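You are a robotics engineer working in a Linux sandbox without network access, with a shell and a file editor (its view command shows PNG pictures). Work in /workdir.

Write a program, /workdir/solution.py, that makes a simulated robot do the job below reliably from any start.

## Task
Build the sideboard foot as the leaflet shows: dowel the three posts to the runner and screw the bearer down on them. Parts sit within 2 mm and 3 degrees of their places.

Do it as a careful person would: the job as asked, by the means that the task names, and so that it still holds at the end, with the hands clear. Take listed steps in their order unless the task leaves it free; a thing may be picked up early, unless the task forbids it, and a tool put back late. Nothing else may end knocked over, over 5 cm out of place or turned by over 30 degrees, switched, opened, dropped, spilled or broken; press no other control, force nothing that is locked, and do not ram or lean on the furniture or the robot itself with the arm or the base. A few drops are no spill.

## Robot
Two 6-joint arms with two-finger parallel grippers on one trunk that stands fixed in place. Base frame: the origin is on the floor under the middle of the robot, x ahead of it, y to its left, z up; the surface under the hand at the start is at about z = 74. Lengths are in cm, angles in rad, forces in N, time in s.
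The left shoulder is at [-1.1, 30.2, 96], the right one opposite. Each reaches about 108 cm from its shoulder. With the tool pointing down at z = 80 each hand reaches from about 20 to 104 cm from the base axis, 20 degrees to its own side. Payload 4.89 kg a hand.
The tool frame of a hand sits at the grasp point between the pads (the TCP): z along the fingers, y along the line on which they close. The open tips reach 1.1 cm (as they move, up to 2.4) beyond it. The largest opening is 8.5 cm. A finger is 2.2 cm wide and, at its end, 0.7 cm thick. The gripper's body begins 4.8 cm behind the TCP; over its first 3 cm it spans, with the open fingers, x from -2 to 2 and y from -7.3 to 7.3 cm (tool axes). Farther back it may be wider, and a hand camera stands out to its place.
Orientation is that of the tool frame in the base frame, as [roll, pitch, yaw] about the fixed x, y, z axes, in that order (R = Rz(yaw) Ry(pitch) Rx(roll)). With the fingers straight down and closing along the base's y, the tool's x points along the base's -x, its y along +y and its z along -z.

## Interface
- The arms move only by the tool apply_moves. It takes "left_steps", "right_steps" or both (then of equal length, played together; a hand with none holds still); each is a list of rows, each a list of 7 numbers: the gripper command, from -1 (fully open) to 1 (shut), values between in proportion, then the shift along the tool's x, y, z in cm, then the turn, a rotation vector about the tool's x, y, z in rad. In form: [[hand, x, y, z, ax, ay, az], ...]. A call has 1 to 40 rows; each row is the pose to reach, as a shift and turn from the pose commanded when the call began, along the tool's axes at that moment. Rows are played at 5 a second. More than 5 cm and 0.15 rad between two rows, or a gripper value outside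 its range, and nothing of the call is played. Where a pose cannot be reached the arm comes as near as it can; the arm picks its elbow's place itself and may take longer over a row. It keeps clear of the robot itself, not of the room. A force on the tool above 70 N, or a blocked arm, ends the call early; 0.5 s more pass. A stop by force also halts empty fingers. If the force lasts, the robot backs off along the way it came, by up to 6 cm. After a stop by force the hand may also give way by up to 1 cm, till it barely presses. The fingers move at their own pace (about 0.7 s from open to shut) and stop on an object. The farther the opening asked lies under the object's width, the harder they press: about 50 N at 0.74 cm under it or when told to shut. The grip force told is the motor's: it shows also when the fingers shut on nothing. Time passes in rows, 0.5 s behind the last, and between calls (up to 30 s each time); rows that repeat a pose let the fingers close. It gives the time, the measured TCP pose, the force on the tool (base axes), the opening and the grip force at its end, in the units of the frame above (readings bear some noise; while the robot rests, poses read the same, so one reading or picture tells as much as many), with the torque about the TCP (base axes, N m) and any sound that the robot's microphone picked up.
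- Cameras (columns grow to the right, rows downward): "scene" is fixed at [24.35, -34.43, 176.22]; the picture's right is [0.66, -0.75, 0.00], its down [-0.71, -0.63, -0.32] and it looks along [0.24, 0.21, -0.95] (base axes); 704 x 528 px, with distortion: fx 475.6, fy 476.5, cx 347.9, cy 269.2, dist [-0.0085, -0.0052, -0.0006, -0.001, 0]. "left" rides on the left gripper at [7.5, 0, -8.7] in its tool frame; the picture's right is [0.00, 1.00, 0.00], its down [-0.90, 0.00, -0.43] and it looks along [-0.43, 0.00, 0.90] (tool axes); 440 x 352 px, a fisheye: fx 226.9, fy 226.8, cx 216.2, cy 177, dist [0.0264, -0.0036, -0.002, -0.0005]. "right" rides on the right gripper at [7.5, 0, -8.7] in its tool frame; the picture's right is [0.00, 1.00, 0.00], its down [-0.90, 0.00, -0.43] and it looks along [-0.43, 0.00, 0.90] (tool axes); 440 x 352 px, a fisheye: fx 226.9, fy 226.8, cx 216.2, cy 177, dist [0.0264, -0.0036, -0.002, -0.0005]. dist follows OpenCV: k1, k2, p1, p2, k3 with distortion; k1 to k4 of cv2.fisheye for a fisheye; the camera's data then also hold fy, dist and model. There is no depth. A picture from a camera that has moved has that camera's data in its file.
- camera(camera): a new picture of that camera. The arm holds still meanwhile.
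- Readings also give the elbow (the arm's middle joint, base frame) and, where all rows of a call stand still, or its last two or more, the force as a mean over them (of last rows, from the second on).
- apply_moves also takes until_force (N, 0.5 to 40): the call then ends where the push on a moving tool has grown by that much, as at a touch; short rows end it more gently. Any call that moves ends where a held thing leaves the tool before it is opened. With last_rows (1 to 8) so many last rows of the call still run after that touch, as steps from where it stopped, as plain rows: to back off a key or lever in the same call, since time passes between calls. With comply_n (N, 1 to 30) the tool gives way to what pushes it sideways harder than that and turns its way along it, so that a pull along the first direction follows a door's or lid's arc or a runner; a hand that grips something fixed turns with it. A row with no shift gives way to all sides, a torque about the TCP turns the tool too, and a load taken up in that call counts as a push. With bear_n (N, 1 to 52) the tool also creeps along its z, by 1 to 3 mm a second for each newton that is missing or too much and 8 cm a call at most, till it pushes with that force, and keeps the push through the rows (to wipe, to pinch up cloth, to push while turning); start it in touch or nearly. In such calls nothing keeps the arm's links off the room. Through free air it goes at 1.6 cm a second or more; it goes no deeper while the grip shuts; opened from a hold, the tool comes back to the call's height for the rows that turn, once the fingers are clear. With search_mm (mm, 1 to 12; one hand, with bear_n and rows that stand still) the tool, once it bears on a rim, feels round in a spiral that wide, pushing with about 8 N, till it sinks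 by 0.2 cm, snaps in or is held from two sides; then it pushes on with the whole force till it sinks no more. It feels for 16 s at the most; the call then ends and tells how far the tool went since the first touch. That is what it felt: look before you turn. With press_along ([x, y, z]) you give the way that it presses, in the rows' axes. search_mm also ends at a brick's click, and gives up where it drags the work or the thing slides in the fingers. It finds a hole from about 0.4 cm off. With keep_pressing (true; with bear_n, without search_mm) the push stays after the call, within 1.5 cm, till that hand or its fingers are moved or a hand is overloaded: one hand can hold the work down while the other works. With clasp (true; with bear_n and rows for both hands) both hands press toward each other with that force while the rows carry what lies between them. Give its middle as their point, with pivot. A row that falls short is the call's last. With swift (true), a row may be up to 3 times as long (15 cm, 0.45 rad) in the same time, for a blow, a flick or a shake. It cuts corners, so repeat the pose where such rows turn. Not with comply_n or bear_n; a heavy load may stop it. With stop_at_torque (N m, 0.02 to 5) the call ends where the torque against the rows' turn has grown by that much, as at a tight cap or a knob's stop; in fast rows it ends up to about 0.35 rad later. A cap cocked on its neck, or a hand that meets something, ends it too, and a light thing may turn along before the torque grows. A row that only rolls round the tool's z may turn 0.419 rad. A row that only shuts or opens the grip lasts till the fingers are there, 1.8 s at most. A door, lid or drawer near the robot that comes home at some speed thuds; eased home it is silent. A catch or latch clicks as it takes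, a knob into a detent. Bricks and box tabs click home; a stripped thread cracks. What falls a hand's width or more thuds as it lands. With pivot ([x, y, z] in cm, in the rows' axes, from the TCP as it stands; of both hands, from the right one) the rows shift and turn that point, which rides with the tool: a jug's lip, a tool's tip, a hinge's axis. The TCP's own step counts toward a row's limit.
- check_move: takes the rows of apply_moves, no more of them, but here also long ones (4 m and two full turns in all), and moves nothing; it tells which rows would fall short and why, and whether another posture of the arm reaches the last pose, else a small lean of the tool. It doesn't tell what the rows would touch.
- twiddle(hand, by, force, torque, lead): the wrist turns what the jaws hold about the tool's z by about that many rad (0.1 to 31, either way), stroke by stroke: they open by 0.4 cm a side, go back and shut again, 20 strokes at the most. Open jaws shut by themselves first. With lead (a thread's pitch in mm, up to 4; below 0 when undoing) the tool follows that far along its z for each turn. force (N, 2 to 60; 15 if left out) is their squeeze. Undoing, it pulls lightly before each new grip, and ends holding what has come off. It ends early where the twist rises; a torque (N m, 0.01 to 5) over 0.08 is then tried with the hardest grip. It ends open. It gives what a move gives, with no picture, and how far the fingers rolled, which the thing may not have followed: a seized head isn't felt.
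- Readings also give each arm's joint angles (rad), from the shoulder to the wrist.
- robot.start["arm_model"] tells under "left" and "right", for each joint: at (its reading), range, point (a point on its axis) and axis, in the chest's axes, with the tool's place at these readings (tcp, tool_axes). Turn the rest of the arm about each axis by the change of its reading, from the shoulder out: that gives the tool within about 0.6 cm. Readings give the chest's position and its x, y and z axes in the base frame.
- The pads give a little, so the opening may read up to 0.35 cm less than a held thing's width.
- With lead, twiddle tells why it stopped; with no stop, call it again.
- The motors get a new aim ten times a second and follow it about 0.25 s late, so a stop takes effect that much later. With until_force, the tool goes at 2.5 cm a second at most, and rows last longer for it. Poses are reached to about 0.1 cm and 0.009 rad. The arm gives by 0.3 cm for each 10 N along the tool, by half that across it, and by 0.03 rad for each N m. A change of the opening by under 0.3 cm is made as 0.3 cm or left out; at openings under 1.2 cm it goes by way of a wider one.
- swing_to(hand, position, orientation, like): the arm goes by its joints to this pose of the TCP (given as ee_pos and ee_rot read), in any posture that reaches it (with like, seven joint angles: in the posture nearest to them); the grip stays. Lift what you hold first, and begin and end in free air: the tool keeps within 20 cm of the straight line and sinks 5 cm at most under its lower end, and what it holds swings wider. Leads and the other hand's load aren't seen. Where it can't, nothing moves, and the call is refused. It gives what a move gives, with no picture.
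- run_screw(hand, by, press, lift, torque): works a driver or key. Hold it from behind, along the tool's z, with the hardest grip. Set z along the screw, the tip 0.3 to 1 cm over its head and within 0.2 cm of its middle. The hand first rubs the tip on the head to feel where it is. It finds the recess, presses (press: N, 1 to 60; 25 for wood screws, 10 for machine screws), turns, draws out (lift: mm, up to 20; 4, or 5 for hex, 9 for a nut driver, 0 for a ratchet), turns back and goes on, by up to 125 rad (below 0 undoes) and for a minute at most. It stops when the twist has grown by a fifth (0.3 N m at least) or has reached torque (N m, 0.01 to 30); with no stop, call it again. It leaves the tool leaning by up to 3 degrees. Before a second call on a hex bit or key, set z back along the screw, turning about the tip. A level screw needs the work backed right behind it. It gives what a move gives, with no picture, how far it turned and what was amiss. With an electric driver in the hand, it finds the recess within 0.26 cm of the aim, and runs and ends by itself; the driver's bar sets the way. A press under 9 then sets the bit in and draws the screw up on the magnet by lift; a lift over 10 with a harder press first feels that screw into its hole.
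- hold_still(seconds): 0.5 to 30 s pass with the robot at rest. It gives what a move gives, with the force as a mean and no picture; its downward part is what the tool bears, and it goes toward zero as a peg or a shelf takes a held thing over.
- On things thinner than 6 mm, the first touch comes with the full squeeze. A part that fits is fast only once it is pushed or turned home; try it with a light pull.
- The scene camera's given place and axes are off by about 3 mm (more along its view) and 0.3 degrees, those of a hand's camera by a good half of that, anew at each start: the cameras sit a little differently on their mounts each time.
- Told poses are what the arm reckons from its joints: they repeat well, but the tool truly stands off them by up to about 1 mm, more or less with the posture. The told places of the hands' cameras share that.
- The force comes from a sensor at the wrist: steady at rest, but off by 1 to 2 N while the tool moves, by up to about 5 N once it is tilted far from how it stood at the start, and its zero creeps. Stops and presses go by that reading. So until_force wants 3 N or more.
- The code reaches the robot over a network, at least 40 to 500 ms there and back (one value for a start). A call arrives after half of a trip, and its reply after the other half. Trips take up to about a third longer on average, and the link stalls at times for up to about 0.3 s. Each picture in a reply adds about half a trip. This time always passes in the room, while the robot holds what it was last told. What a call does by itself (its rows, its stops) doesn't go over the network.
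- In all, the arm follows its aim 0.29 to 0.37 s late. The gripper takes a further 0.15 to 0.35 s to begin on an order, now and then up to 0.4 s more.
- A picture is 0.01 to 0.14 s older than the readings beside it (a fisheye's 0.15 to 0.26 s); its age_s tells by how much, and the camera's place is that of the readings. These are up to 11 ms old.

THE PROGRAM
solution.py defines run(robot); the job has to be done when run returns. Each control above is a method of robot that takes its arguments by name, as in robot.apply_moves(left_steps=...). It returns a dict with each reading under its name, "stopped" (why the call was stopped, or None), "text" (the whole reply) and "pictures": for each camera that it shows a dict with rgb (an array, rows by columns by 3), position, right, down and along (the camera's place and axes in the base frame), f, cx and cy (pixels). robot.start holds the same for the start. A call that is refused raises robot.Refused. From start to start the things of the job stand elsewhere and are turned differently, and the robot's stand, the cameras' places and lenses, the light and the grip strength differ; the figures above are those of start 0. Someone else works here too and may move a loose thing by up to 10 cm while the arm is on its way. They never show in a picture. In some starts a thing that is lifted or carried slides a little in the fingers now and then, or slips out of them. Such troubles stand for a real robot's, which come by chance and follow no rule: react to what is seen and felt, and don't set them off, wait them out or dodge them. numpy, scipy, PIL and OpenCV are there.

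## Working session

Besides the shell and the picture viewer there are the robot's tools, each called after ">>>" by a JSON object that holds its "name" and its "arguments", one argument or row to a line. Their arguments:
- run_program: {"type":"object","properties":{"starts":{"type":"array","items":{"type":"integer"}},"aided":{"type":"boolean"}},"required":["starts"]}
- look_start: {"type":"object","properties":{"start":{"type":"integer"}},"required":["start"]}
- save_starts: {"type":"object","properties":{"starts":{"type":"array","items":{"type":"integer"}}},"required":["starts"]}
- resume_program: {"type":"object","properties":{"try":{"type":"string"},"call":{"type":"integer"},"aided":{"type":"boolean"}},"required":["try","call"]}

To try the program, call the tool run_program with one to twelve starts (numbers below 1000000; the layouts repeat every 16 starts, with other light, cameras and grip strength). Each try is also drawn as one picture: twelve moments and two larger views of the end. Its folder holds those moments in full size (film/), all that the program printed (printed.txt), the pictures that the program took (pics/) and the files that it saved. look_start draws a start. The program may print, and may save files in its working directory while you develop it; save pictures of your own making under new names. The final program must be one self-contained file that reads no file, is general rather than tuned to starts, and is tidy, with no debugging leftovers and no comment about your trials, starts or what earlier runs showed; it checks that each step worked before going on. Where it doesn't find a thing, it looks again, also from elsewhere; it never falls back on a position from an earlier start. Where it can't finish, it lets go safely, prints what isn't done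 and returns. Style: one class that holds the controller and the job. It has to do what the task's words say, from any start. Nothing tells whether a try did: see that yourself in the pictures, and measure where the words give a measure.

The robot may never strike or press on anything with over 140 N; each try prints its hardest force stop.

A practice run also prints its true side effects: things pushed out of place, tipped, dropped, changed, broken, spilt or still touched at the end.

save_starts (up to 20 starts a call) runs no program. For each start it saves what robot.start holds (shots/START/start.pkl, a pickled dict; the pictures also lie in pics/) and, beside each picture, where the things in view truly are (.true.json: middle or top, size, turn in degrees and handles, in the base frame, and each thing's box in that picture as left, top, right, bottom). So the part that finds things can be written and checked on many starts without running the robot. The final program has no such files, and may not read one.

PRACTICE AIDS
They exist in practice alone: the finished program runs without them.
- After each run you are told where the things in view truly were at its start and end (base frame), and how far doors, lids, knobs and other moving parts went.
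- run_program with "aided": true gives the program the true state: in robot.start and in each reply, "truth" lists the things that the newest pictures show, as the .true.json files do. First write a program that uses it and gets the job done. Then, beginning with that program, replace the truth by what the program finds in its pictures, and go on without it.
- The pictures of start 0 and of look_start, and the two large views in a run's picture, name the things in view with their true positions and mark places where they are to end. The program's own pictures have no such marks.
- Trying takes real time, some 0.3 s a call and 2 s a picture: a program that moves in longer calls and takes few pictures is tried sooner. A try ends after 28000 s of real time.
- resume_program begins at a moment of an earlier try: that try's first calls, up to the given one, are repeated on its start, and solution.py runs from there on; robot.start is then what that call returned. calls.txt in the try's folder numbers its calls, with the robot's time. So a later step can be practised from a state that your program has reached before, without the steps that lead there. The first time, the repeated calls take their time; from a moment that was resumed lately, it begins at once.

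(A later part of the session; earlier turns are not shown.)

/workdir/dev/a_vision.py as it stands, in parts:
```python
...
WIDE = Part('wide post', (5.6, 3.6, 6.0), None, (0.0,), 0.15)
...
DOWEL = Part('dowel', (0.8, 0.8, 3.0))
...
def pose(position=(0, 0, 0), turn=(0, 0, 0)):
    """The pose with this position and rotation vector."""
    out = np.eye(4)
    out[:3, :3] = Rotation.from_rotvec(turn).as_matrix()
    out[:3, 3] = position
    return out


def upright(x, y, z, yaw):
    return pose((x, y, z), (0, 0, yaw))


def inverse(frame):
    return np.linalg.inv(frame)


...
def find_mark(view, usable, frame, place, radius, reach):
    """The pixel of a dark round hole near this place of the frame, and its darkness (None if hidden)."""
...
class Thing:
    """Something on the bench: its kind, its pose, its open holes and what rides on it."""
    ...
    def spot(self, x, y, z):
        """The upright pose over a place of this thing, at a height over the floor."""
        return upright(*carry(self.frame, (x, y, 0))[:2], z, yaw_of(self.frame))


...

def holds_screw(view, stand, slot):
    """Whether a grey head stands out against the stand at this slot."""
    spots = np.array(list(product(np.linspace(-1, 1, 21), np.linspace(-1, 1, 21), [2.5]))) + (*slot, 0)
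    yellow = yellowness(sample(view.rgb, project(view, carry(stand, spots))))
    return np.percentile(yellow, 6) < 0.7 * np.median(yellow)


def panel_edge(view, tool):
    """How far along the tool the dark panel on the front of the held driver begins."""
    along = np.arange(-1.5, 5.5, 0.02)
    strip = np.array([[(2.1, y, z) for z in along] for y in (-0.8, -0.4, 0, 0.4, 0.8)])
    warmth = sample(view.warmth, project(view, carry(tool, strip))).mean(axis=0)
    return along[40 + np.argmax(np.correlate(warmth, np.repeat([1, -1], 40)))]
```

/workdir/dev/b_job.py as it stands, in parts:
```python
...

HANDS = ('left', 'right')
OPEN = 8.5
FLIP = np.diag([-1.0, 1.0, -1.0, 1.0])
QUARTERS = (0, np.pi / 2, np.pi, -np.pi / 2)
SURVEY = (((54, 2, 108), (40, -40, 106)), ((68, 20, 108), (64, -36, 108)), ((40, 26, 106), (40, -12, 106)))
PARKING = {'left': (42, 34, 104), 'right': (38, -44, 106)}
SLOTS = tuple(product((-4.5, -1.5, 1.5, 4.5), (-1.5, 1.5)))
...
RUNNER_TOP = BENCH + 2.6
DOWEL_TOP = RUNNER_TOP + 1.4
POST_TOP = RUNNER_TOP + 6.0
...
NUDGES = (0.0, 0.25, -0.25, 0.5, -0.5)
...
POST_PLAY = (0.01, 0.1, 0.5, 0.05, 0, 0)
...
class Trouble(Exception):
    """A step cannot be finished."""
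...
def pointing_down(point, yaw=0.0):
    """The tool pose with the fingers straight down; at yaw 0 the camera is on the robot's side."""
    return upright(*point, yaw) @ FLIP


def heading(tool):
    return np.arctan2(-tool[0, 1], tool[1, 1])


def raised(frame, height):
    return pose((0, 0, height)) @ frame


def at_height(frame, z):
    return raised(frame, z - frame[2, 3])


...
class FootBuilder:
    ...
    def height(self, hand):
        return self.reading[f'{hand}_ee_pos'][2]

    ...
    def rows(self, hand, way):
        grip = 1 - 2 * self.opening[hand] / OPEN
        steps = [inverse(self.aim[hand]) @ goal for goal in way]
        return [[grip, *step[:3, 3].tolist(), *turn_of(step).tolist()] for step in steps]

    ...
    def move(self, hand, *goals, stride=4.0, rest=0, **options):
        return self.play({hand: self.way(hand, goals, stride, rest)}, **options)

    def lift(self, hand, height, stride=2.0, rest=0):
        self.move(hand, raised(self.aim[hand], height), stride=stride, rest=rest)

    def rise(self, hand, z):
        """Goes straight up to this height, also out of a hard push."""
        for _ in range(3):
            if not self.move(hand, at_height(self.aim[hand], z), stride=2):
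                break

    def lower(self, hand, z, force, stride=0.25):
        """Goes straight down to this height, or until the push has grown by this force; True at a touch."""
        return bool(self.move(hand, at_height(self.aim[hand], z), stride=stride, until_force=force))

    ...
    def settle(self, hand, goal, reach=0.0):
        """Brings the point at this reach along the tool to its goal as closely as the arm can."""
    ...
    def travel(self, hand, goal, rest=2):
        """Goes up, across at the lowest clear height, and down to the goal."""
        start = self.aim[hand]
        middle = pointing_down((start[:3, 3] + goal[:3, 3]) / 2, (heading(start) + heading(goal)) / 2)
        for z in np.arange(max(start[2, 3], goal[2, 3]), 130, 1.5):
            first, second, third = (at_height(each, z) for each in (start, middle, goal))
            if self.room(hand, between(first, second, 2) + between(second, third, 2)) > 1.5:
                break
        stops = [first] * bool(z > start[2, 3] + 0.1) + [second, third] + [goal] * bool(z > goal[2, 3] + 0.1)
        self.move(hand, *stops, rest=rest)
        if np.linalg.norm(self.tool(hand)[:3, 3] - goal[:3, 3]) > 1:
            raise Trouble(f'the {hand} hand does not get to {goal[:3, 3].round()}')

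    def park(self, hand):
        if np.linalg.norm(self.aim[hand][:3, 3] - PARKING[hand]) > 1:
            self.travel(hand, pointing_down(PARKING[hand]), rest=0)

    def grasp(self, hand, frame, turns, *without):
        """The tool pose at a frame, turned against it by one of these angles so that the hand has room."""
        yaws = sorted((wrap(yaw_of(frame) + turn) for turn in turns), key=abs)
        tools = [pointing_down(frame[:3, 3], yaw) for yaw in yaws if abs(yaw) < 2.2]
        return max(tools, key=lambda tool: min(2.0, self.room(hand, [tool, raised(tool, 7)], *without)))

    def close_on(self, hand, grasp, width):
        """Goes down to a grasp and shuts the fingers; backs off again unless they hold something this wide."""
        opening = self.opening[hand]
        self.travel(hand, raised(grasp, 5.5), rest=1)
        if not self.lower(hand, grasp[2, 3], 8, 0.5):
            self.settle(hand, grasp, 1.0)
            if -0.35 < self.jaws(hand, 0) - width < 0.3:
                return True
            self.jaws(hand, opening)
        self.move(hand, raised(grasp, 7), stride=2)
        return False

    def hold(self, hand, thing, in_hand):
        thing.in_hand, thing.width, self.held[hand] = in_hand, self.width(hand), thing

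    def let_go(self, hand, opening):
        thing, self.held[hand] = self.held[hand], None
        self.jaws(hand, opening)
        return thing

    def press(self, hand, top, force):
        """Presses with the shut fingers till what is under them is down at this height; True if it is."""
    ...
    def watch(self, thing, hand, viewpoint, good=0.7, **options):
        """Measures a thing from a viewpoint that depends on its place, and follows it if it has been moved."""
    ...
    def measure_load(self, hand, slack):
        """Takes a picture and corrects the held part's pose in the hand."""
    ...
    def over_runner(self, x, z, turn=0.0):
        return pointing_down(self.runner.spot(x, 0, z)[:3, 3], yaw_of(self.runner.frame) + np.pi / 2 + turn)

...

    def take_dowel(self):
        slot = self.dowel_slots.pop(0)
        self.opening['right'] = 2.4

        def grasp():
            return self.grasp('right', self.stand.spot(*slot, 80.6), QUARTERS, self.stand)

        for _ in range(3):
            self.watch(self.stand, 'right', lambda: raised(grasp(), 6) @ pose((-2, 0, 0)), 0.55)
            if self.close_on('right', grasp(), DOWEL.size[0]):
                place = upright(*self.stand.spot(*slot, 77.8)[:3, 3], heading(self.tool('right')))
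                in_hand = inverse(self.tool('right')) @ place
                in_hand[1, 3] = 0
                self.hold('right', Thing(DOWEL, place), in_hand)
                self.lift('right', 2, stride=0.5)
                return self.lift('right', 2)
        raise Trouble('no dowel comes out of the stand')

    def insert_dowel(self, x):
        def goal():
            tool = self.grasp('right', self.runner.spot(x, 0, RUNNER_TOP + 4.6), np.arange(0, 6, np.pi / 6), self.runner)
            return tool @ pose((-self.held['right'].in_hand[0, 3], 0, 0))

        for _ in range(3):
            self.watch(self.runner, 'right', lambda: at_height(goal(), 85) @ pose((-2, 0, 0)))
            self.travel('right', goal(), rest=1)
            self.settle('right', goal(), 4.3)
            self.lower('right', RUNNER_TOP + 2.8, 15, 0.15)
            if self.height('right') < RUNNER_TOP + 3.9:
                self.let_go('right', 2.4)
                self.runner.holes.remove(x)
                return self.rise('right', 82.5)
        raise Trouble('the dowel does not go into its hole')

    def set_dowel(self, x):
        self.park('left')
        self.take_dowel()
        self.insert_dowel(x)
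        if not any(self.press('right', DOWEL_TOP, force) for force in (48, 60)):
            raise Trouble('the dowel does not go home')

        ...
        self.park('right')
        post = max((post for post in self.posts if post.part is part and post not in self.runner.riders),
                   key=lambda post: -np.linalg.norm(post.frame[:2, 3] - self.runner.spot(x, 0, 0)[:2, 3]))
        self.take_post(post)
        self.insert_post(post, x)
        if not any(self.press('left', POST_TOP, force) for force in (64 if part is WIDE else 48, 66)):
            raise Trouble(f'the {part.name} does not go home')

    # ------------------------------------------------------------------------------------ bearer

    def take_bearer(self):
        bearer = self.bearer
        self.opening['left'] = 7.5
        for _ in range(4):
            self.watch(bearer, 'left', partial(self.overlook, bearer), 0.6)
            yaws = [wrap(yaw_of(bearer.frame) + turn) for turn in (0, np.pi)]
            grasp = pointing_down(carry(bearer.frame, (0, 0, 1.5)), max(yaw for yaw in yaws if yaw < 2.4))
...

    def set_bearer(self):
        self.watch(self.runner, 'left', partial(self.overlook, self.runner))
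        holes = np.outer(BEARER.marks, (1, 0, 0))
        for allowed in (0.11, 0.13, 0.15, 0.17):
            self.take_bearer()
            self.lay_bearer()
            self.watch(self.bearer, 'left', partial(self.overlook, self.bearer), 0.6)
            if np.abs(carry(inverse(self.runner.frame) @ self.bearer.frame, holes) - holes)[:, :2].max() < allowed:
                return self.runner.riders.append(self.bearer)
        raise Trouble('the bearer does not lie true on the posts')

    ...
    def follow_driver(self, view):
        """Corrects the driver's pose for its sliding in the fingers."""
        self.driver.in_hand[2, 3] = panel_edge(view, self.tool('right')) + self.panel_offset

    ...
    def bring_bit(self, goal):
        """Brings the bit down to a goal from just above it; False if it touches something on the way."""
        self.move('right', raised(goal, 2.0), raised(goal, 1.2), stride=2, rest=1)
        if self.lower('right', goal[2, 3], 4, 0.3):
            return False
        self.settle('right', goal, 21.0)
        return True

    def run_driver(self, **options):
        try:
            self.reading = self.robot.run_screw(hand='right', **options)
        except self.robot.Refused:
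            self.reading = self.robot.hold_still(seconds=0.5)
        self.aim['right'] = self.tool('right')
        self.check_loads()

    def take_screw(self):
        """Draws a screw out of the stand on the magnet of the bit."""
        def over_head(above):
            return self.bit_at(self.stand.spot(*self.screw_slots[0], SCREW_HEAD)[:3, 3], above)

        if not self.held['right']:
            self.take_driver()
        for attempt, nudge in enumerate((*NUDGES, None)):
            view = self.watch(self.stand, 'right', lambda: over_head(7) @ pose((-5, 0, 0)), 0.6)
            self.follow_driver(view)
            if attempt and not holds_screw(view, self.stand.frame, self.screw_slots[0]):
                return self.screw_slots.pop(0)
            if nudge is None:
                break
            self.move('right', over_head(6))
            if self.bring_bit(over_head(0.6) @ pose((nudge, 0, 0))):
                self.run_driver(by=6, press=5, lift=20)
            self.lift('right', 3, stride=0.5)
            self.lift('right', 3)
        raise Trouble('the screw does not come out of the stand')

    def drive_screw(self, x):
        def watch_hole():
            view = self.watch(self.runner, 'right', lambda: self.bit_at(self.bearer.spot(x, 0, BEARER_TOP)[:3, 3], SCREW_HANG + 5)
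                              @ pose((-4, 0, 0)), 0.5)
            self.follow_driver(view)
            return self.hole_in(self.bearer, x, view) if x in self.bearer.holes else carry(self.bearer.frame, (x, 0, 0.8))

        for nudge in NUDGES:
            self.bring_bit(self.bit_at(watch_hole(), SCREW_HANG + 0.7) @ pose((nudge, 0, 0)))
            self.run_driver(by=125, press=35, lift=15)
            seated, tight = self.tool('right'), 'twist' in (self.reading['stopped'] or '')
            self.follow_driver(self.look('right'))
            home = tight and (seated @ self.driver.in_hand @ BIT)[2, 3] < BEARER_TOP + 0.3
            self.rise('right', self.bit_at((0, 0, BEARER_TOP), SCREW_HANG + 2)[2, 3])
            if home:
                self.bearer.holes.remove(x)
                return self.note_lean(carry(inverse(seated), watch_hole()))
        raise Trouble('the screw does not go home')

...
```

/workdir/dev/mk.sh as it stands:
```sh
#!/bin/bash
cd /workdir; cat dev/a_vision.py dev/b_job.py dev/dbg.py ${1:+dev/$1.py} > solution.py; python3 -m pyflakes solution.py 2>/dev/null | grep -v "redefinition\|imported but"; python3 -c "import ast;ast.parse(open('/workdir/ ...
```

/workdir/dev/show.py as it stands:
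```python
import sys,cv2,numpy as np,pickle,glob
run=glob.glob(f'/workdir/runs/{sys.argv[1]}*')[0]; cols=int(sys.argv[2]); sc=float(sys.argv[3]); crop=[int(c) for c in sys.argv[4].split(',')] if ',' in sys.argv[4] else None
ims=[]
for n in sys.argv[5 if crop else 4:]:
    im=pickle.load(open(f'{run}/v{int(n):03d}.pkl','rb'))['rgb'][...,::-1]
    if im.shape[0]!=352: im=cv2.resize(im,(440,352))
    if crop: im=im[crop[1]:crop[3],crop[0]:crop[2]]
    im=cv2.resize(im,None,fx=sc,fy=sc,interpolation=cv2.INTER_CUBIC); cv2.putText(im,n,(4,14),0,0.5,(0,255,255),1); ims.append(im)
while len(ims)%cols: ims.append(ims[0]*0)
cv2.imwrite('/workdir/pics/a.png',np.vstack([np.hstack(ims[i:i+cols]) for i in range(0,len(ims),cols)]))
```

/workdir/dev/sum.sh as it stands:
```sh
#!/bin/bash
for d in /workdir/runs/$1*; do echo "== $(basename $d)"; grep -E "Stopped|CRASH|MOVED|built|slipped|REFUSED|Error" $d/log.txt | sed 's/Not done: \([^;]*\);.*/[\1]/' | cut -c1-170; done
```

View /workdir/runs/026_start126/film.png

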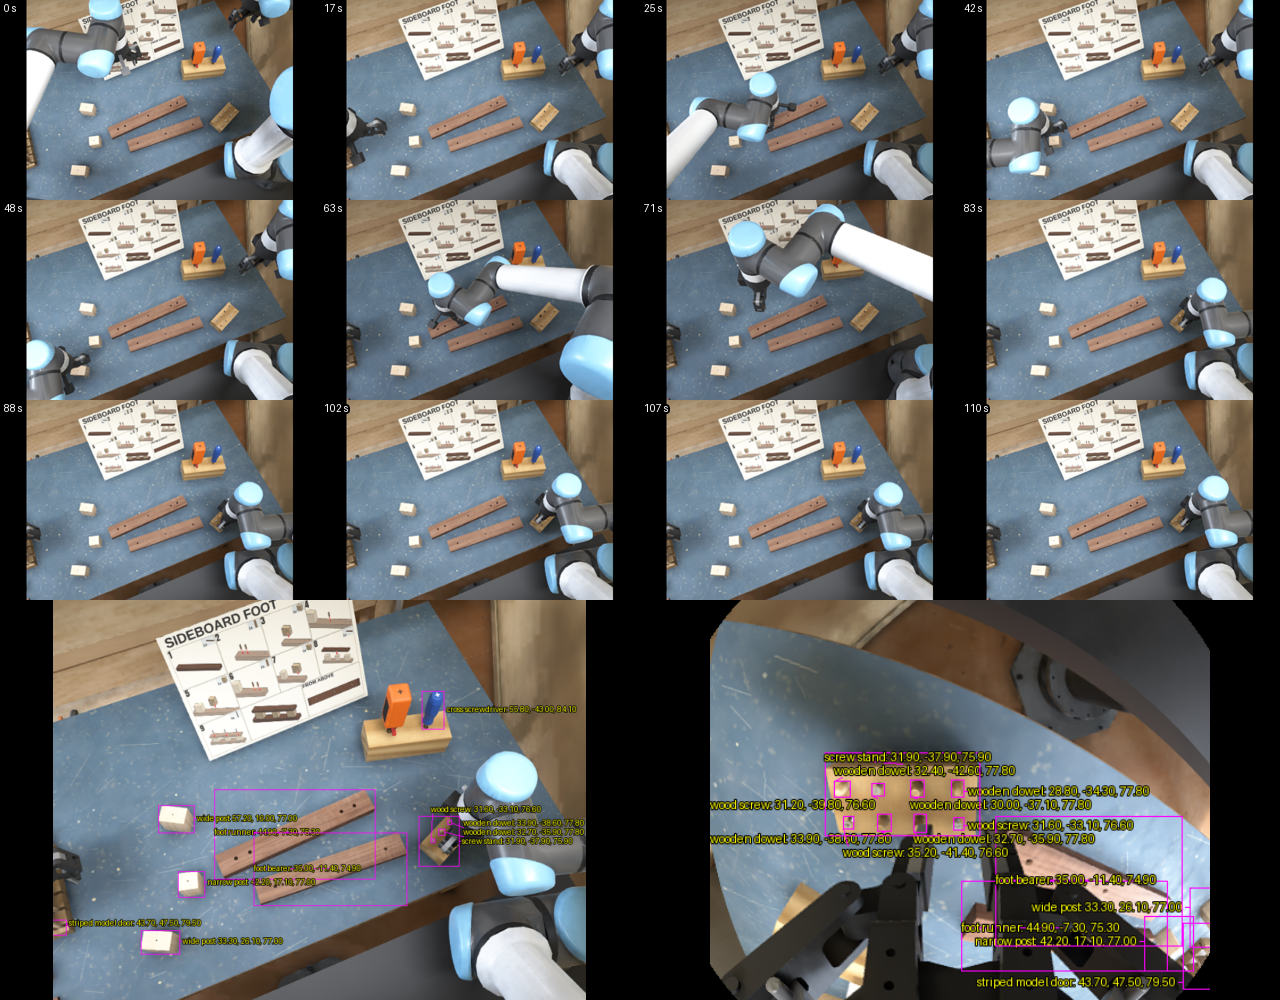

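```bash
cd /workdir && python3 - <<'E'
p='dev/b_job.py'; s=open(p).read()
def rep(a,b,n=1):
    global s
    assert s.count(a)==n,(a,s.count(a)); s=s.replace(a,b)
rep("PARKING = {'left': (42, 34, 104), 'right': (38, -44, 106)}","PARKING = {'left': (48, 42, 106), 'right': (52, -52, 110)}")
rep("HANDS = ('left', 'right')\n","HANDS = ('left', 'right')\nOTHER = {'left': 'right', 'right': 'left'}\n")
rep('''"""Goes up, across at the lowest clear height, and down to the goal."""''','''"""Goes up, across at the lowest clear height, and down to the goal; True if it gets there."""''')
rep("""        if np.linalg.norm(self.tool(hand)[:3, 3] - goal[:3, 3]) > 1:
            raise Trouble(f'the {hand} hand does not get to {goal[:3, 3].round()}')
""","""        return np.linalg.norm(self.tool(hand)[:3, 3] - goal[:3, 3]) < 1
""")
rep("""    def grasp(self, hand, frame""","""    def reaches(self, hand, *goals):
        return 'fall short' not in self.robot.check_move(**{f'{hand}_steps': self.rows(hand, goals)})['text']

    def hand_for(self, point, hand):
        \"\"\"Makes way for this hand to reach down to a point, or for the other one if it is too near the shoulder.\"\"\"
        self.park(OTHER[hand])
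        if self.reaches(hand, pointing_down([*point[:2], 106]), pointing_down(point - (0.3, 0, 0.3))):
            return hand
        self.park(hand)
        return OTHER[hand]

    def grasp(self, hand, frame""")
rep("""        self.travel(hand, raised(grasp, 5.5), rest=1)
        if not self.lower(hand, grasp[2, 3], 8, 0.5):
""","""        if self.travel(hand, raised(grasp, 5.5), rest=1) and not self.lower(hand, grasp[2, 3], 8, 0.5):
""")
a=s.index("    def take_dowel(self):"); b=s.index("    # ------------------------------------------------------------------------------------ bearer")
s=s[:a]+'''    def take_dowel(self):
        """Draws a dowel out of the stand; tells with which hand."""
        slot = self.dowel_slots[0]

        def grasp():
            return self.grasp(hand, self.stand.spot(*slot, 80.6), QUARTERS, self.stand)

        for _ in range(4):
            hand = self.hand_for(self.stand.spot(*slot, 80.6)[:3, 3], 'right')
            self.opening[hand] = 2.4
            self.watch(self.stand, hand, lambda: raised(grasp(), 6) @ pose((-2, 0, 0)), 0.55)
            if self.close_on(hand, grasp(), DOWEL.size[0]):
                place = upright(*self.stand.spot(*self.dowel_slots.pop(0), 77.8)[:3, 3], heading(self.tool(hand)))
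                in_hand = inverse(self.tool(hand)) @ place
                in_hand[1, 3] = 0
                self.hold(hand, Thing(DOWEL, place), in_hand)
                self.lift(hand, 2, stride=0.5)
                self.lift(hand, 2)
                return hand
        raise Trouble('no dowel comes out of the stand')

    def insert_dowel(self, hand, x):
        def goal():
            tool = self.grasp(hand, self.runner.spot(x, 0, RUNNER_TOP + 4.6), np.arange(0, 6, np.pi / 6), self.runner)
            return tool @ pose((-self.held[hand].in_hand[0, 3], 0, 0))

        for _ in range(3):
            self.watch(self.runner, hand, lambda: at_height(goal(), 85) @ pose((-2, 0, 0)))
            self.travel(hand, goal(), rest=1)
            self.settle(hand, goal(), 4.3)
            self.lower(hand, RUNNER_TOP + 2.8, 15, 0.15)
            if self.height(hand) < RUNNER_TOP + 3.9:
                self.let_go(hand, 2.4)
                self.runner.holes.remove(x)
                return self.rise(hand, 82.5)
        raise Trouble('the dowel does not go into its hole')

    def set_dowel(self, x):
        hand = self.take_dowel()
        self.insert_dowel(hand, x)
        if not any(self.press(hand, DOWEL_TOP, force) for force in (48, 60)):
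            raise Trouble('the dowel does not go home')

    # ------------------------------------------------------------------------------------ posts

    def take_post(self, post):
        """Lifts a post by its ends; tells with which hand."""
        def grasp():
            return self.grasp(hand, raised(post.frame, 0.7), QUARTERS[1::2], post)

        for _ in range(4):
            hand = self.hand_for(raised(post.frame, 0.7)[:3, 3], 'left')
            self.opening[hand] = post.part.size[0] + 2.0
            self.watch(post, hand, lambda: raised(grasp(), 8))
            if self.close_on(hand, grasp(), post.part.size[0]):
                self.hold(hand, post, inverse(grasp()) @ post.frame)
                self.lift(hand, 3, stride=1.5, rest=2)
                return hand
        raise Trouble(f'the {post.part.name} cannot be gripped')

    def insert_post(self, hand, post, x):
        def goal():
            seats = [self.runner.spot(x, 0, DOWEL_TOP + 3.3) @ pose(turn=(0, 0, turn)) for turn in (0, np.pi)]
            return min((seat @ inverse(post.in_hand) for seat in seats), key=lambda tool: abs(heading(tool)))

        for _ in range(3):
            self.watch(self.runner, hand, lambda: self.over_runner(x, 87) @ pose((-4, 0, 0)))
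            self.measure_load(hand, POST_PLAY)
            self.move(hand, raised(goal(), 1), goal(), stride=2, rest=1)
            self.settle(hand, goal(), 4.0)
            self.lower(hand, goal()[2, 3] - 1.9, 22, 0.15)
            self.measure_load(hand, POST_PLAY)
            if (self.tool(hand) @ post.in_hand)[2, 3] < DOWEL_TOP + 2.7:
                self.let_go(hand, post.part.size[0] + 2.0)
                post.frame = self.runner.spot(x, 0, POST_TOP - 3)
                self.runner.riders.append(post)
                return self.rise(hand, 87.0)
            self.lift(hand, 3, rest=2)
        raise Trouble(f'the {post.part.name} does not go onto its dowels')

    def set_post(self, part, x):
        post = min((post for post in self.posts if post.part is part and post not in self.runner.riders),
                   key=lambda post: np.linalg.norm(post.frame[:2, 3] - self.runner.spot(x, 0, 0)[:2, 3]))
        hand = self.take_post(post)
        self.insert_post(hand, post, x)
        if not any(self.press(hand, POST_TOP, force) for force in (64 if part is WIDE else 48, 66)):
            raise Trouble(f'the {part.name} does not go home')

'''+s[b:]
rep("""    def set_bearer(self):
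""","""    def set_bearer(self):
        self.park('right')
""")
a=s.index("        for attempt, nudge in enumerate((*NUDGES, None)):"); b=s.index("    def drive_screw")
s=s[:a]+'''        full = watch_slot()
        for nudge in NUDGES:
            self.move('right', over_head(6))
            if self.bring_bit(over_head(0.6) @ pose((nudge, 0, 0))):
                self.run_driver(by=6, press=5, lift=20)
            self.lift('right', 3, stride=0.5)
            self.lift('right', 3)
            if watch_slot() > max(0.08, full + 0.04):
                return self.screw_slots.pop(0)
        raise Trouble('the screw does not come out of the stand')

'''+s[b:]
rep("""SCREW_HEAD)[:3, 3], above)

""","""SCREW_HEAD)[:3, 3], above)

        def watch_slot():
            \"\"\"How dark the slot looks: a head hides it, an empty one shows its hole.\"\"\"
            view = self.watch(self.stand, 'right', lambda: over_head(7) @ pose((-5, 0, 0)), 0.6)
            self.follow_driver(view)
            return find_mark(view, view.usable, self.stand.frame, np.array([*self.screw_slots[0], 1.95]), 0.24, 0.3)[1] or 0.0

""")
open(p,'w').write(s)
p='dev/a_vision.py'; s=open(p).read()
a=s.index("def holds_screw"); b=s.index("def panel_edge"); s=s[:a]+s[b:]
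open(p,'w').write(s)
E
dev/mk.sh
```

```text
(no output)
```

>>> {"name": "run_program", "arguments": {
  "starts": [125,126],
  "aided": true
}}

```text
start 125: the program ran to its end; ended at 973 s after 382 calls; force stops 1, the hardest at 70 N; side effects: none; picture: runs/029_start125/film.png
truly, at the start (base frame, cm): foot runner middle [54.6, -14.4, 75.3], turned -72.0 degrees; wide post middle [40.3, 16.0, 77.0], turned 179.0 degrees; narrow post middle [47.9, 14.4, 77.0], turned 131.0 degrees; wide post middle [70.2, 13.4, 77.0], turned 154.0 degrees; foot bearer middle [38.9, -9.7, 74.9], turned -80.0 degrees; wooden dowel middle [32.7, -36.3, 77.8], turned -94.0 degrees; wooden dowel middle [32.5, -39.3, 77.8], turned -94.0 degrees; wood screw middle [32.3, -42.3, 76.6], turned -94.0 degrees; wooden dowel middle [32.0, -45.2, 77.8], turned -94.0 degrees; wood screw middle [35.7, -36.5, 76.6], turned -94.0 degrees; wooden dowel middle [35.4, -39.4, 77.8], turned -94.0 degrees; wooden dowel middle [35.2, -42.4, 77.8], turned -94.0 degrees; wood screw middle [35.1, -45.4, 76.6], turned -94.0 degrees; electric cross screwdriver middle [55.7, -42.8, 89.9], turned -65.0 degrees; cross screwdriver middle [59.3, -50.4, 84.1], turned -65.0 degrees; way bar (green end pushed in: it drives in; red: o middle [55.3, -43.0, 84.8], slid to 0.5 (shut -0.5, open 0.5)
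truly, at the end (base frame, cm): foot runner middle [54.6, -14.8, 75.3], turned -71.0 degrees; wide post middle [50.5, -3.0, 79.6], turned 154.0 degrees; narrow post middle [54.6, -14.8, 79.6], turned 91.0 degrees; wide post middle [58.7, -26.6, 79.6], turned 61.0 degrees; foot bearer middle [54.6, -14.8, 83.5], turned -71.0 degrees; wood screw middle [50.5, -2.9, 82.2], turned -48.0 degrees; wood screw middle [54.6, -14.8, 82.2], turned -147.0 degrees; electric cross screwdriver middle [55.7, -42.6, 89.9], turned -65.0 degrees; cross screwdriver middle [59.2, -50.4, 84.1], turned -65.0 degrees; striped model door middle [48.7, 37.5, 79.5], turned -90.0 degrees; way bar (green end pushed in: it drives in; red: o middle [55.2, -42.9, 84.8], slid to 0.5 (shut -0.5, open 0.5); striped model door middle [52.2, 37.5, 79.5], turned -90.0 degrees; wide back panel middle [55.7, 37.5, 79.5], turned -90.0 degrees; narrow back panel middle [59.2, 37.5, 79.5], turned -90.0 degrees; narrow back panel middle [62.7, 37.5, 79.5], turned -90.0 degrees; panel holder middle [57.5, 37.5, 75.5], turned -90.0 degrees
truly, parts that move: way bar (green end pushed in: it drives in; red: o slides from -5 (shut) to 5 (open) mm: 5 at the start, 5 to 5 on the way, 5 at the end; electric cross screwdriver shaft turns from 0 (shut) to 360 (open) degrees: -0 at the start, -15452.2 to -0 on the way, -15452.2 at the end

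start 126: the program ran to its end; ended at 387 s after 223 calls; force stops 0; side effects: none; picture: runs/029_start126/film.png
truly, at the start (base frame, cm): foot runner middle [44.9, -7.3, 75.3], turned -87.0 degrees; wide post middle [33.3, 26.1, 77.0], turned 147.0 degrees; narrow post middle [42.2, 17.1, 77.0], turned 136.0 degrees; wide post middle [57.2, 16.0, 77.0], turned 142.0 degrees; foot bearer middle [35.0, -11.4, 74.9], turned -93.0 degrees; wooden dowel middle [28.8, -34.3, 77.8], turned -67.0 degrees; wooden dowel middle [30.0, -37.1, 77.8], turned -67.0 degrees; wood screw middle [31.2, -39.8, 76.6], turned -67.0 degrees; wooden dowel middle [32.4, -42.6, 77.8], turned -67.0 degrees; wood screw middle [31.6, -33.1, 76.6], turned -67.0 degrees; wooden dowel middle [32.7, -35.9, 77.8], turned -67.0 degrees; wooden dowel middle [33.9, -38.6, 77.8], turned -67.0 degrees; wood screw middle [35.2, -41.4, 76.6], turned -67.0 degrees; cross screwdriver middle [55.8, -43.0, 84.1], turned -104.0 degrees; electric cross screwdriver middle [57.7, -34.9, 89.9], turned -104.0 degrees; way bar (green end pushed in: it drives in; red: o middle [57.3, -34.8, 84.8], slid to 0.5 (shut -0.5, open 0.5)
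truly, at the end (base frame, cm): foot runner middle [44.7, -7.3, 75.3], turned -86.0 degrees; wide post middle [33.9, 23.6, 77.0], turned 143.0 degrees; narrow post middle [44.7, -7.3, 79.6], turned -162.0 degrees; wide post middle [43.9, 5.2, 79.6], turned -153.0 degrees; foot bearer middle [35.0, -11.4, 74.9], turned -93.0 degrees; wood screw middle [31.2, -39.8, 76.6], turned -67.0 degrees; wooden dowel middle [45.6, -21.4, 76.5], turned -87.0 degrees; wood screw middle [31.6, -33.1, 76.6], turned -66.0 degrees; wooden dowel middle [45.4, -18.2, 76.5], turned -86.0 degrees; wood screw middle [35.2, -41.4, 76.6], turned -66.0 degrees; cross screwdriver middle [55.8, -43.0, 84.1], turned -104.0 degrees; electric cross screwdriver middle [57.7, -34.9, 89.9], turned -104.0 degrees; way bar (green end pushed in: it drives in; red: o middle [57.3, -34.8, 84.8], slid to 0.5 (shut -0.5, open 0.5); striped model door middle [43.7, 47.5, 79.5], turned -90.0 degrees; striped model door middle [47.2, 47.5, 79.5], turned -90.0 degrees; tool block middle [56.8, -39.0, 77.5], turned -104.0 degrees
truly, parts that move: way bar (green end pushed in: it drives in; red: o slides from -5 (shut) to 5 (open) mm: 5 at the start, 5 to 5 on the way, 5 at the end; electric cross screwdriver shaft turns from 0 (shut) to 360 (open) degrees: -0 at the start, -0 to -0 on the way, -0 at the end
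```

```bash
cd /workdir && dev/sum.sh 029; sed -n '/STEP 10/,$p' runs/029_start125/log.txt | grep -v "fit \(stand\|runner\)\|settle<\|travel<" | cut -c1-190; sed -n '/STEP 8/,$p' runs/029_start126/log.txt | cut -c1-200
```

```text
== 029_start125
The foot is built.
== 029_start126
The wide post has slipped out of the left hand.
Stopped: dropped. [set the right post]
STEP 10 drive the right screw
#265 pic r watch<take_driver<take_screw<set_screw 
   fit tool block q0.81 n[ 99 143] m0 d [-0.16  0.1   0.  ] [0.  0.  0.1] err [] fit_thing<watch<take_driver<ta
#267 pic r take_driver<take_screw<set_screw<persist 
   fit driver q0.71 n[ 65 177] m0 d [-0.09 -0.16  0.  ] [0.  0.  0.9] err [-0.01  0.08  1.35] fit_thing<take_driver<take_scr
#269 t490 r lower<close_on<take_driver<take_screw<set_sc [ 55.81 -42.72  93.64] F [-0.1 -0.2 -0.3] w 7.0 g 0 
#272 t494 r jaws<close_on<take_driver<take_screw<set_scr [ 55.66 -42.68  93.66] F [ 1.3  0.1 -0.5] w 4.2 g 50 
#273 pic r take_driver<take_screw<set_screw<persist INHAND driver [0.08 0.12 3.76] tilt 0 model [0.   0.   2.41]
#274 t497 r take_driver<take_screw<set_screw [ 55.65 -42.7  101.62] F [-0.8 -0.2 -3.6] w 4.2 g 49 
#276 pic r watch<watch_slot<take_screw<set_screw TIP true [ 0.08 -0.08 18.96] model [ 0.    0.   19.03]
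#277 t503 r take_screw<set_screw<persist [ 35.88 -36.42 103.65] F [-0.2  0.  -3.5] w 4.2 g 50 
#278 t505 r bring_bit<take_screw<set_screw<persist [ 35.86 -36.39  99.44] F [-0.2  0.2 -3.5] w 4.2 g 49 
#279 t507 r lower<bring_bit<take_screw<set_screw [ 35.88 -36.41  98.28] F [ 0.2  0.  -3.4] w 4.2 g 49 
#282 t604 r run_driver<take_screw<set_screw<persist<fini [ 35.77 -36.53  97.72] rot [-179.92    0.57  114.31] F [-0.3  0.2 -3.7] w 4.2 g 49 the bit has found no recess
#283 t606 r take_screw<set_screw<persist [ 35.72 -36.53 100.73] F [-0.5 -0.2 -3.9] w 4.2 g 49 
#284 t607 r take_screw<set_screw<persist [ 35.69 -36.53 103.7 ] F [-0.4 -0.5 -4. ] w 4.2 g 49 
#286 pic r watch<watch_slot<take_screw<set_screw TIP true [ 0.03 -0.04 19.39] model [ 0.    0.   18.91]
#288 pic r watch<watch_hole<drive_screw<set_screw TIP true [ 0.11 -0.12 19.4 ] model [ 0.    0.   19.41]
#289 t616 r bring_bit<drive_screw<set_screw<persist [ 58.63 -26.45 109.67] F [-0.3  0.  -3.6] w 4.2 g 50 
#290 t617 r lower<bring_bit<drive_screw<set_screw [ 58.68 -26.48 108.48] F [-0.5 -0.1 -3.5] w 4.2 g 49 
#291 t648 r run_driver<drive_screw<set_screw<persist<fin [ 58.56 -26.59 103.68] rot [ 179.58    0.8  -178.72] F [-0.3  0.3 -4.8] w 4.2 g 49 the twist has grown
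      | heard: click
#292 pic r drive_screw<set_screw<persist<finish TIP true [ 0.23 -0.11 19.42] model [ 0.    0.   19.39]
#293 t650 r rise<drive_screw<set_screw<persist [ 58.59 -26.58 109.74] F [-0.4 -0.2 -3.8] w 4.2 g 49 
#295 pic r watch<watch_hole<drive_screw<set_screw TIP true [ 0.22 -0.06 19.41] model [ 0.    0.   19.29]
#297 pic r watch<return_driver<set_screw<persist TIP true [ 0.2   0.01 19.37] model [ 0.23 -0.11 19.27]
   fit tool block q1.00 n[46 25] m0 d [-0.01  0.01  0.  ] [0.  0.  0.5] err [] fit_thing<watch<return_driver<
#298 t659 r bring_bit<return_driver<set_screw<persist [ 55.77 -42.72 102.17] F [-0.2 -0.1 -3.6] w 4.2 g 49 
#299 t661 r lower<bring_bit<return_driver<set_screw [ 55.81 -42.73 101.  ] F [-0.1 -0.3 -4. ] w 4.2 g 50 
#301 t667 r lower<return_driver<set_screw<persist [ 55.75 -42.65  94.41] F [ 0.6  0.3 -3.4] w 4.2 g 49 
#302 t668 r lower<return_driver<set_screw<persist [ 55.8  -42.65  94.05] F [-0.3  0.1 -2.2] w 4.2 g 49 TOUCH
#303 t670 r jaws<let_go<return_driver<set_screw<persist [ 55.78 -42.73  94.03] F [-0.5  0.  -0.5] w 7.04 g 0 
#304 t672 r return_driver<set_screw<persist [ 55.73 -42.72 101.02] F [-0.1  0.2 -0.9] w 7.04 g 0 
STATE 11 call 304
STEP 11 drive the left screw
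#306 pic r watch<take_driver<take_screw<set_screw 
   fit tool block q0.69 n[ 99 143] m0 d [-0.02 -0.02  0.  ] [ 0.   0.  -0.3] err [] fit_thing<watch<take_driver<ta
#308 pic r take_driver<take_screw<set_screw<persist 
   fit driver q0.71 n[ 65 177] m0 d [0.11 0.24 0.  ] [ 0.   0.  -0.4] err [0.1  0.1  1.35] fit_thing<take_driver<take_scr
#310 t685 r lower<close_on<take_driver<take_screw<set_sc [ 56.06 -42.84  93.57] F [ 0.  -0.5 -0.2] w 7.04 g 0 
#312 t689 r jaws<close_on<take_driver<take_screw<set_scr [ 56.03 -42.73  93.61] F [-1.8 -0.2 -0.6] w 4.24 g 50 
#313 pic r take_driver<take_screw<set_screw<persist INHAND driver [0.02 0.13 3.71] tilt 1 model [0.   0.   2.36]
#314 t691 r take_driver<take_screw<set_screw [ 56.06 -42.68 101.62] F [-0.4 -0.4 -4. ] w 4.2 g 49 
#316 pic r watch<watch_slot<take_screw<set_screw TIP true [-0.02  0.04 18.94] model [ 0.    0.   18.98]
#317 t698 r take_screw<set_screw<persist [ 32.41 -42.38 103.53] F [-0.3 -0.1 -3.5] w 4.2 g 48 
#318 t699 r bring_bit<take_screw<set_screw<persist [ 32.47 -42.43  99.4 ] F [-0.3 -0.1 -3.7] w 4.2 g 48 
#319 t701 r lower<bring_bit<take_screw<set_screw [ 32.46 -42.44  98.15] F [-0.2 -0.3 -3.7] w 4.2 g 47 
#320 t775 r run_driver<take_screw<set_screw<persist<fini [ 32.27 -42.29  99.56] rot [179.92   0.4  114.43] F [-0.2 -0.1 -3.7] w 4.2 g 48 
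#321 t777 r take_screw<set_screw<persist [ 32.25 -42.29 102.56] F [-0.1  0.1 -3.9] w 4.2 g 48 
#322 t778 r take_screw<set_screw<persist [ 32.25 -42.3  105.6 ] F [-0.4 -0.4 -4.1] w 4.2 g 48 
#324 pic r watch<watch_slot<take_screw<set_screw TIP true [-0.04 -0.03 18.99] model [ 0.    0.   18.86]
#326 pic r watch<watch_hole<drive_screw<set_screw TIP true [-0.13 -0.24 18.98] model [ 0.    0.   18.88]
#327 t788 r bring_bit<drive_screw<set_screw<persist [ 50.58  -2.9  109.19] F [-0.2 -0.3 -3.7] w 4.2 g 47 
#328 t790 r lower<bring_bit<drive_screw<set_screw [ 50.6   -2.88 107.96] F [-0.3 -0.1 -3.4] w 4.2 g 47 
#329 t822 r run_driver<drive_screw<set_screw<persist<fin [ 50.46  -2.88 103.36] rot [ 179.75    0.17 -178.6 ] F [-0.1 -0.1 -3.8] w 4.2 g 47 the twist has grown
      | heard: click
#330 pic r drive_screw<set_screw<persist<finish TIP true [-0.08 -0.06 19.01] model [ 0.   0.  18.8]
#331 t824 r rise<drive_screw<set_screw<persist [ 50.48  -2.88 109.35] F [-0.5  0.3 -4. ] w 4.2 g 47 
#333 pic r watch<watch_hole<drive_screw<set_screw TIP true [-0.05 -0.14 18.99] model [ 0.    0.   18.84]
STATE 12 call 333
STEP 12 drive the middle screw
#335 pic r watch<watch_slot<take_screw<set_middle_screw TIP true [ 0.07 -0.01 18.99] model [-0.05 -0.06 18.82]
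#336 t831 r take_screw<set_middle_screw<persist [ 35.35 -45.74 103.52] F [-0.2 -0.3 -3.7] w 4.2 g 48 
#337 t833 r bring_bit<take_screw<set_middle_screw<persis [ 35.19 -45.53  99.44] F [-0.2 -0.2 -3.4] w 4.2 g 48 
#338 t835 r lower<bring_bit<take_screw<set_middle_screw [ 35.23 -45.54  98.26] F [-0.5  0.2 -3.4] w 4.2 g 47 
#339 t867 r run_driver<take_screw<set_middle_screw<persi [ 35.25 -45.55  99.6 ] rot [-179.98   -0.17  179.92] F [-0.2 -0.2 -4.2] w 4.2 g 47 
#340 t869 r take_screw<set_middle_screw<persist [ 35.21 -45.58 102.58] F [-0.6 -0.2 -4. ] w 4.2 g 47 
#341 t870 r take_screw<set_middle_screw<persist [ 35.22 -45.56 105.6 ] F [-0.6  0.2 -3.9] w 4.2 g 47 
#343 pic r watch<watch_slot<take_screw<set_middle_screw TIP true [ 0.02 -0.07 19.01] model [-0.05 -0.06 18.84]
#346 pic l watch<set_middle_screw<persist 
#347 t882 l set_middle_screw<persist<finish [ 48.98 -16.6   82.42] F [0.2 1.  1.1] w 6.52 g 0 
#348 t886 l set_middle_screw<persist<finish [ 52.73 -15.42  79.38] F [-0.7  0.3  1. ] w 6.52 g 0 
#349 t888 l jaws<set_middle_screw<persist<finish [ 52.72 -15.41  79.38] F [-1.8  0.9  0.7] w 4.0 g 51 
#351 pic r watch<watch_hole<drive_screw<set_middle_screw TIP true [-0.03 -0.14 18.91] model [-0.05 -0.06 18.82]
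#352 t893 r bring_bit<drive_screw<set_middle_screw<persi [ 54.67 -14.7  109.09] F [-0.3  0.1 -3.8] w 4.2 g 47 
#353 t895 r lower<bring_bit<drive_screw<set_middle_screw [ 54.67 -14.71 107.87] F [-0.2  0.2 -3.7] w 4.2 g 47 
#354 t925 r run_driver<drive_screw<set_middle_screw<pers [ 54.4  -14.71 103.32] rot [ 179.92    0.52 -178.83] F [-0.1 -0.6 -3.5] w 4.2 g 48 the twist has grown
      | heard: click
#355 pic r drive_screw<set_middle_screw<persist<finish TIP true [-0.03 -0.12 18.97] model [-0.05 -0.06 18.8 ]
#356 t927 r rise<drive_screw<set_middle_screw<persist [ 54.42 -14.74 109.27] F [-0.7 -0.2 -3.8] w 4.2 g 48 
#358 pic r watch<watch_hole<drive_screw<set_middle_screw TIP true [-0.06 -0.08 18.92] model [-0.05 -0.06 18.72]
#359 t931 l jaws<set_middle_screw<persist<finish [ 52.74 -15.42  79.39] F [0.  0.6 0.2] w 6.52 g 0 
#360 t932 l set_middle_screw<persist<finish [ 49.04 -16.59  82.41] F [0.5 0.3 0.1] w 6.52 g 0 
#361 t934 l set_middle_screw<persist<finish [ 48.51 -16.75  86.03] F [ 0.2 -0.1 -0.3] w 6.52 g 0 
STATE 13 call 361
STEP 13 put the driver back
#363 pic r watch<return_driver<persist TIP true [ 0.17  0.1  18.98] model [-0.05 -0.05 18.82]
   fit tool block q1.00 n[38 24] m0 d [ 0.11 -0.01  0.  ] [0. 0. 0.] err [] fit_thing<watch<return_driver<
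#364 t941 r bring_bit<return_driver<persist [ 55.82 -42.71 101.71] F [-0.5 -0.2 -3.2] w 4.2 g 48 
#365 t942 r lower<bring_bit<return_driver<persist [ 55.83 -42.72 100.46] F [-0.2 -0.2 -3.1] w 4.2 g 47 
#367 t949 r lower<return_driver<persist [ 55.79 -42.7   93.96] F [-0.6  0.1 -3.2] w 4.2 g 48 
#368 t950 r lower<return_driver<persist [ 55.79 -42.69  93.65] F [-0.8  0.4 -2.2] w 4.2 g 48 TOUCH
#369 t952 r jaws<let_go<return_driver<persist [ 55.79 -42.7   93.65] F [-0.4 -0.2 -0.1] w 7.04 g 0 
#370 t954 r return_driver<persist [ 55.82 -42.7  100.66] F [-0.3 -0.3 -0.4] w 7.04 g 0 
STATE 14 call 370
STEP 14 check the foot
#372 t960 l check_foot<persist<finish [ 50.25 -19.41  86.01] F [-0.4 -0.3  0.3] w 6.52 g 0 
#373 pic l check_foot<persist<finish 
#374 t964 l check_foot<persist<finish [ 48.27 -13.54  86.05] F [0.7 0.1 0.3] w 6.52 g 0 
#375 pic l check_foot<persist<finish 
#376 t966 l check_foot<persist<finish [ 48.54 -16.74  86.05] F [-0.2  0.5  0.7] w 6.52 g 0 
#377 pic l check_foot<persist<finish 
#378 t968 l check_foot<persist<finish [ 48.48 -16.73  96.05] F [ 0.1  0.3 -0.6] w 6.52 g 0 
   fit wide post q0.93 n[ 54 162] m0 d [0.04 0.05 0.  ] [0.  0.  0.3] err [ 0.07 -0.03 -0.  ] fit_thing<check_foot<persist
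   fit wide post q0.95 n[ 54 161] m0 d [-0.04  0.07  0.  ] [ 0.   0.  -0.5] err [ 0.09  0.07 -0.  ] fit_thing<check_foot<persist
   fit narrow post q0.92 n[ 39 142] m0 d [0.01 0.02 0.  ] [ 0.   0.  -0.2] err [ 0.04  0.   -0.  ] fit_thing<check_foot<persist
The foot is built.
#380 pic l finish 
#381 pic r finish 
#382 pic s finish 
STEP 8 set the right post
#210 t368 r travel<park<hand_for<take_post<set_post [ 51.98 -52.06 110.03] F [1.2 1.  0.4] w 0.0 g 38 
#212 t372 l travel<watch<take_post<set_post [33.16 26.15 85.72] F [-0.6 -0.6  0.2] w 7.63 g 0 
#213 pic l watch<take_post<set_post<persist 
   fit wide post q1.00 n[54 68] m1 d [-0.01  0.04  0.  ] [ 0.   0.  -0.7] err [-0.04 -0.06  0.  ] fit_thing<watch<take_post<set_
#214 t374 l travel<close_on<take_post<set_post [33.26 26.1  83.19] F [-0.4 -0.2  0.3] w 7.63 g 0 
#215 t377 l lower<close_on<take_post<set_post [33.27 26.12 77.66] F [-0.5 -0.6  0.3] w 7.63 g 0 
#216 t378 l settle<close_on<take_post<set_post [33.22 26.01 77.65] F [-0.2 -0.4  0.6] w 7.63 g 0 
#217 t381 l jaws<close_on<take_post<set_post<persist [33.2  26.01 77.67] F [-0.3 -0.2  0.5] w 5.59 g 50 
#218 t382 l take_post<set_post<persist [33.22 26.02 80.69] F [-0.4 -0.3 -0.7] w 5.59 g 50 
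#219 t384 l travel<watch<insert_post<set_post [36.65 16.14 91.49] F [-0.3  0.1  0. ] w 0.0 g 41 stopped in row 7 (left hand): the held thing left the tool; the commanded pose is now the measured one
      | heard: thud
#220 t387 l jaws<let_go<persist<finish [36.66 16.12 91.48] F [-0.3  0.   0. ] w 8.52 g 0 
The wide post has slipped out of the left hand.
Stopped: dropped. Not done: set the right post; lay the bearer on the posts; drive the right screw; drive the left screw; drive the middle screw; put the driver back; check the foot.
#221 pic l finish 
#222 pic r finish 
#223 pic s finish 
```

```bash
cd /workdir; grep -l "left the tool" runs/*/log.txt | while read f; do echo == $f; grep -B3 "left the tool" $f | cut -c1-150 | head -5; done; ls -la --time-style=full-iso runs/029_start125/log.txt runs/029_start125/state_0.pkl runs/029_start126/log.txt runs/029_start126/state_0.pkl; nproc; python3 dev/show.py 026_start125 2 1.5 298 299; python3 dev/show.py 029_start126 3 1.2 221 222 223
```

```text
== runs/022_start112/log.txt
#125 t273 l take_post<set_post [60.48 13.58 81.44] F [ 0.2  0.1 -1.3] w 4.0 g 40 
#126 pic l measure_load<insert_post<set_post<finish INHAND narrow post [ 0.08 -0.02  1.44] tilt 90 model [ 0.  -0.   1.5]
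   fit narrow post q1.00 n55 m1 d [ 0.02  0.02 -0.05] [ 0.4 -0.  -0. ] err [ 0.1  -0.04 -0.11] measure_load<insert_post<set_p
#127 t276 l travel<watch<insert_post<set_post [59.17 -8.72 86.92] F [-0.2  0.2 -0.3] w 0.0 g 32 stopped in row 9 (left hand): the held thing left the 
== runs/023_start120/log.txt
   fit bearer q0.20 n30 m0 d [-0.   -0.01 -0.06] [ 0.   0.7 -0. ] err [-0.01 -0.02 -2.85] measure_load<lay_bearer<set_be
   fit bearer q0.17 n35 m0 d [0.   0.04 0.2 ] [ 0.   0.6 -0. ] err [ 0.04 -0.02 -3.29] measure_load<lay_bearer<set_be
   fit bearer q0.75 n20 m1 d [ 0.13  0.08 -0.41] [-0.   1.5 -0.5] err [ 0.08 -0.14  0.3 ] measure_load<lay_bearer<set_be
#220 t383 l travel<watch<lay_bearer<set_bearer [31.58 -5.6  93.23] F [-0.6  0.4  0. ] w 1.48 g 2 stopped in row 4 (left hand): the held thing left the
== runs/024_start125/log.txt
#228 t418 l jaws<close_on<take_bearer<set_bearer<persist [38.89 -9.77 76.52] F [-0.8  0.1  3.9] w 5.0 g 50 
#229 pic l take_bearer<set_bearer<persist<finish 
   fit bearer q0.75 n[20  4] m1 d [ 0.   -0.02  0.  ] [ 0.   0.  -0.1] err [-0.04 -0.07 -0.  ] fit_thing<take_bearer<set_bear
#230 t419 l take_bearer<set_bearer<persist [38.85 -9.77 79.53] F [ 0.1  0.3 -0.8] w 3.92 g 0 stopped in row 2 (left hand): the held thing left the too
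== runs/029_start126/log.txt
#216 t378 l settle<close_on<take_post<set_post [33.22 26.01 77.65] F [-0.2 -0.4  0.6] w 7.63 g 0 
#217 t381 l jaws<close_on<take_post<set_post<persist [33.2  26.01 77.67] F [-0.3 -0.2  0.5] w 5.59 g 50 
#218 t382 l take_post<set_post<persist [33.22 26.02 80.69] F [-0.4 -0.3 -0.7] w 5.59 g 50 
#219 t384 l travel<watch<insert_post<set_post [36.65 16.14 91.49] F [-0.3  0.1  0. ] w 0.0 g 41 stopped in row 7 (left hand): the held thing left the 
-rw-r--r-- 1 agent agent   43232 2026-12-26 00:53:20.355710993 +0000 runs/029_start125/log.txt
-rw-r--r-- 1 agent agent 2052313 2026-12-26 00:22:33.898361865 +0000 runs/029_start125/state_0.pkl
-rw-r--r-- 1 agent agent   23281 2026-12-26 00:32:46.226320695 +0000 runs/029_start126/log.txt
-rw-r--r-- 1 agent agent 2052316 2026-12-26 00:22:50.423463584 +0000 runs/029_start126/state_0.pkl
2
```

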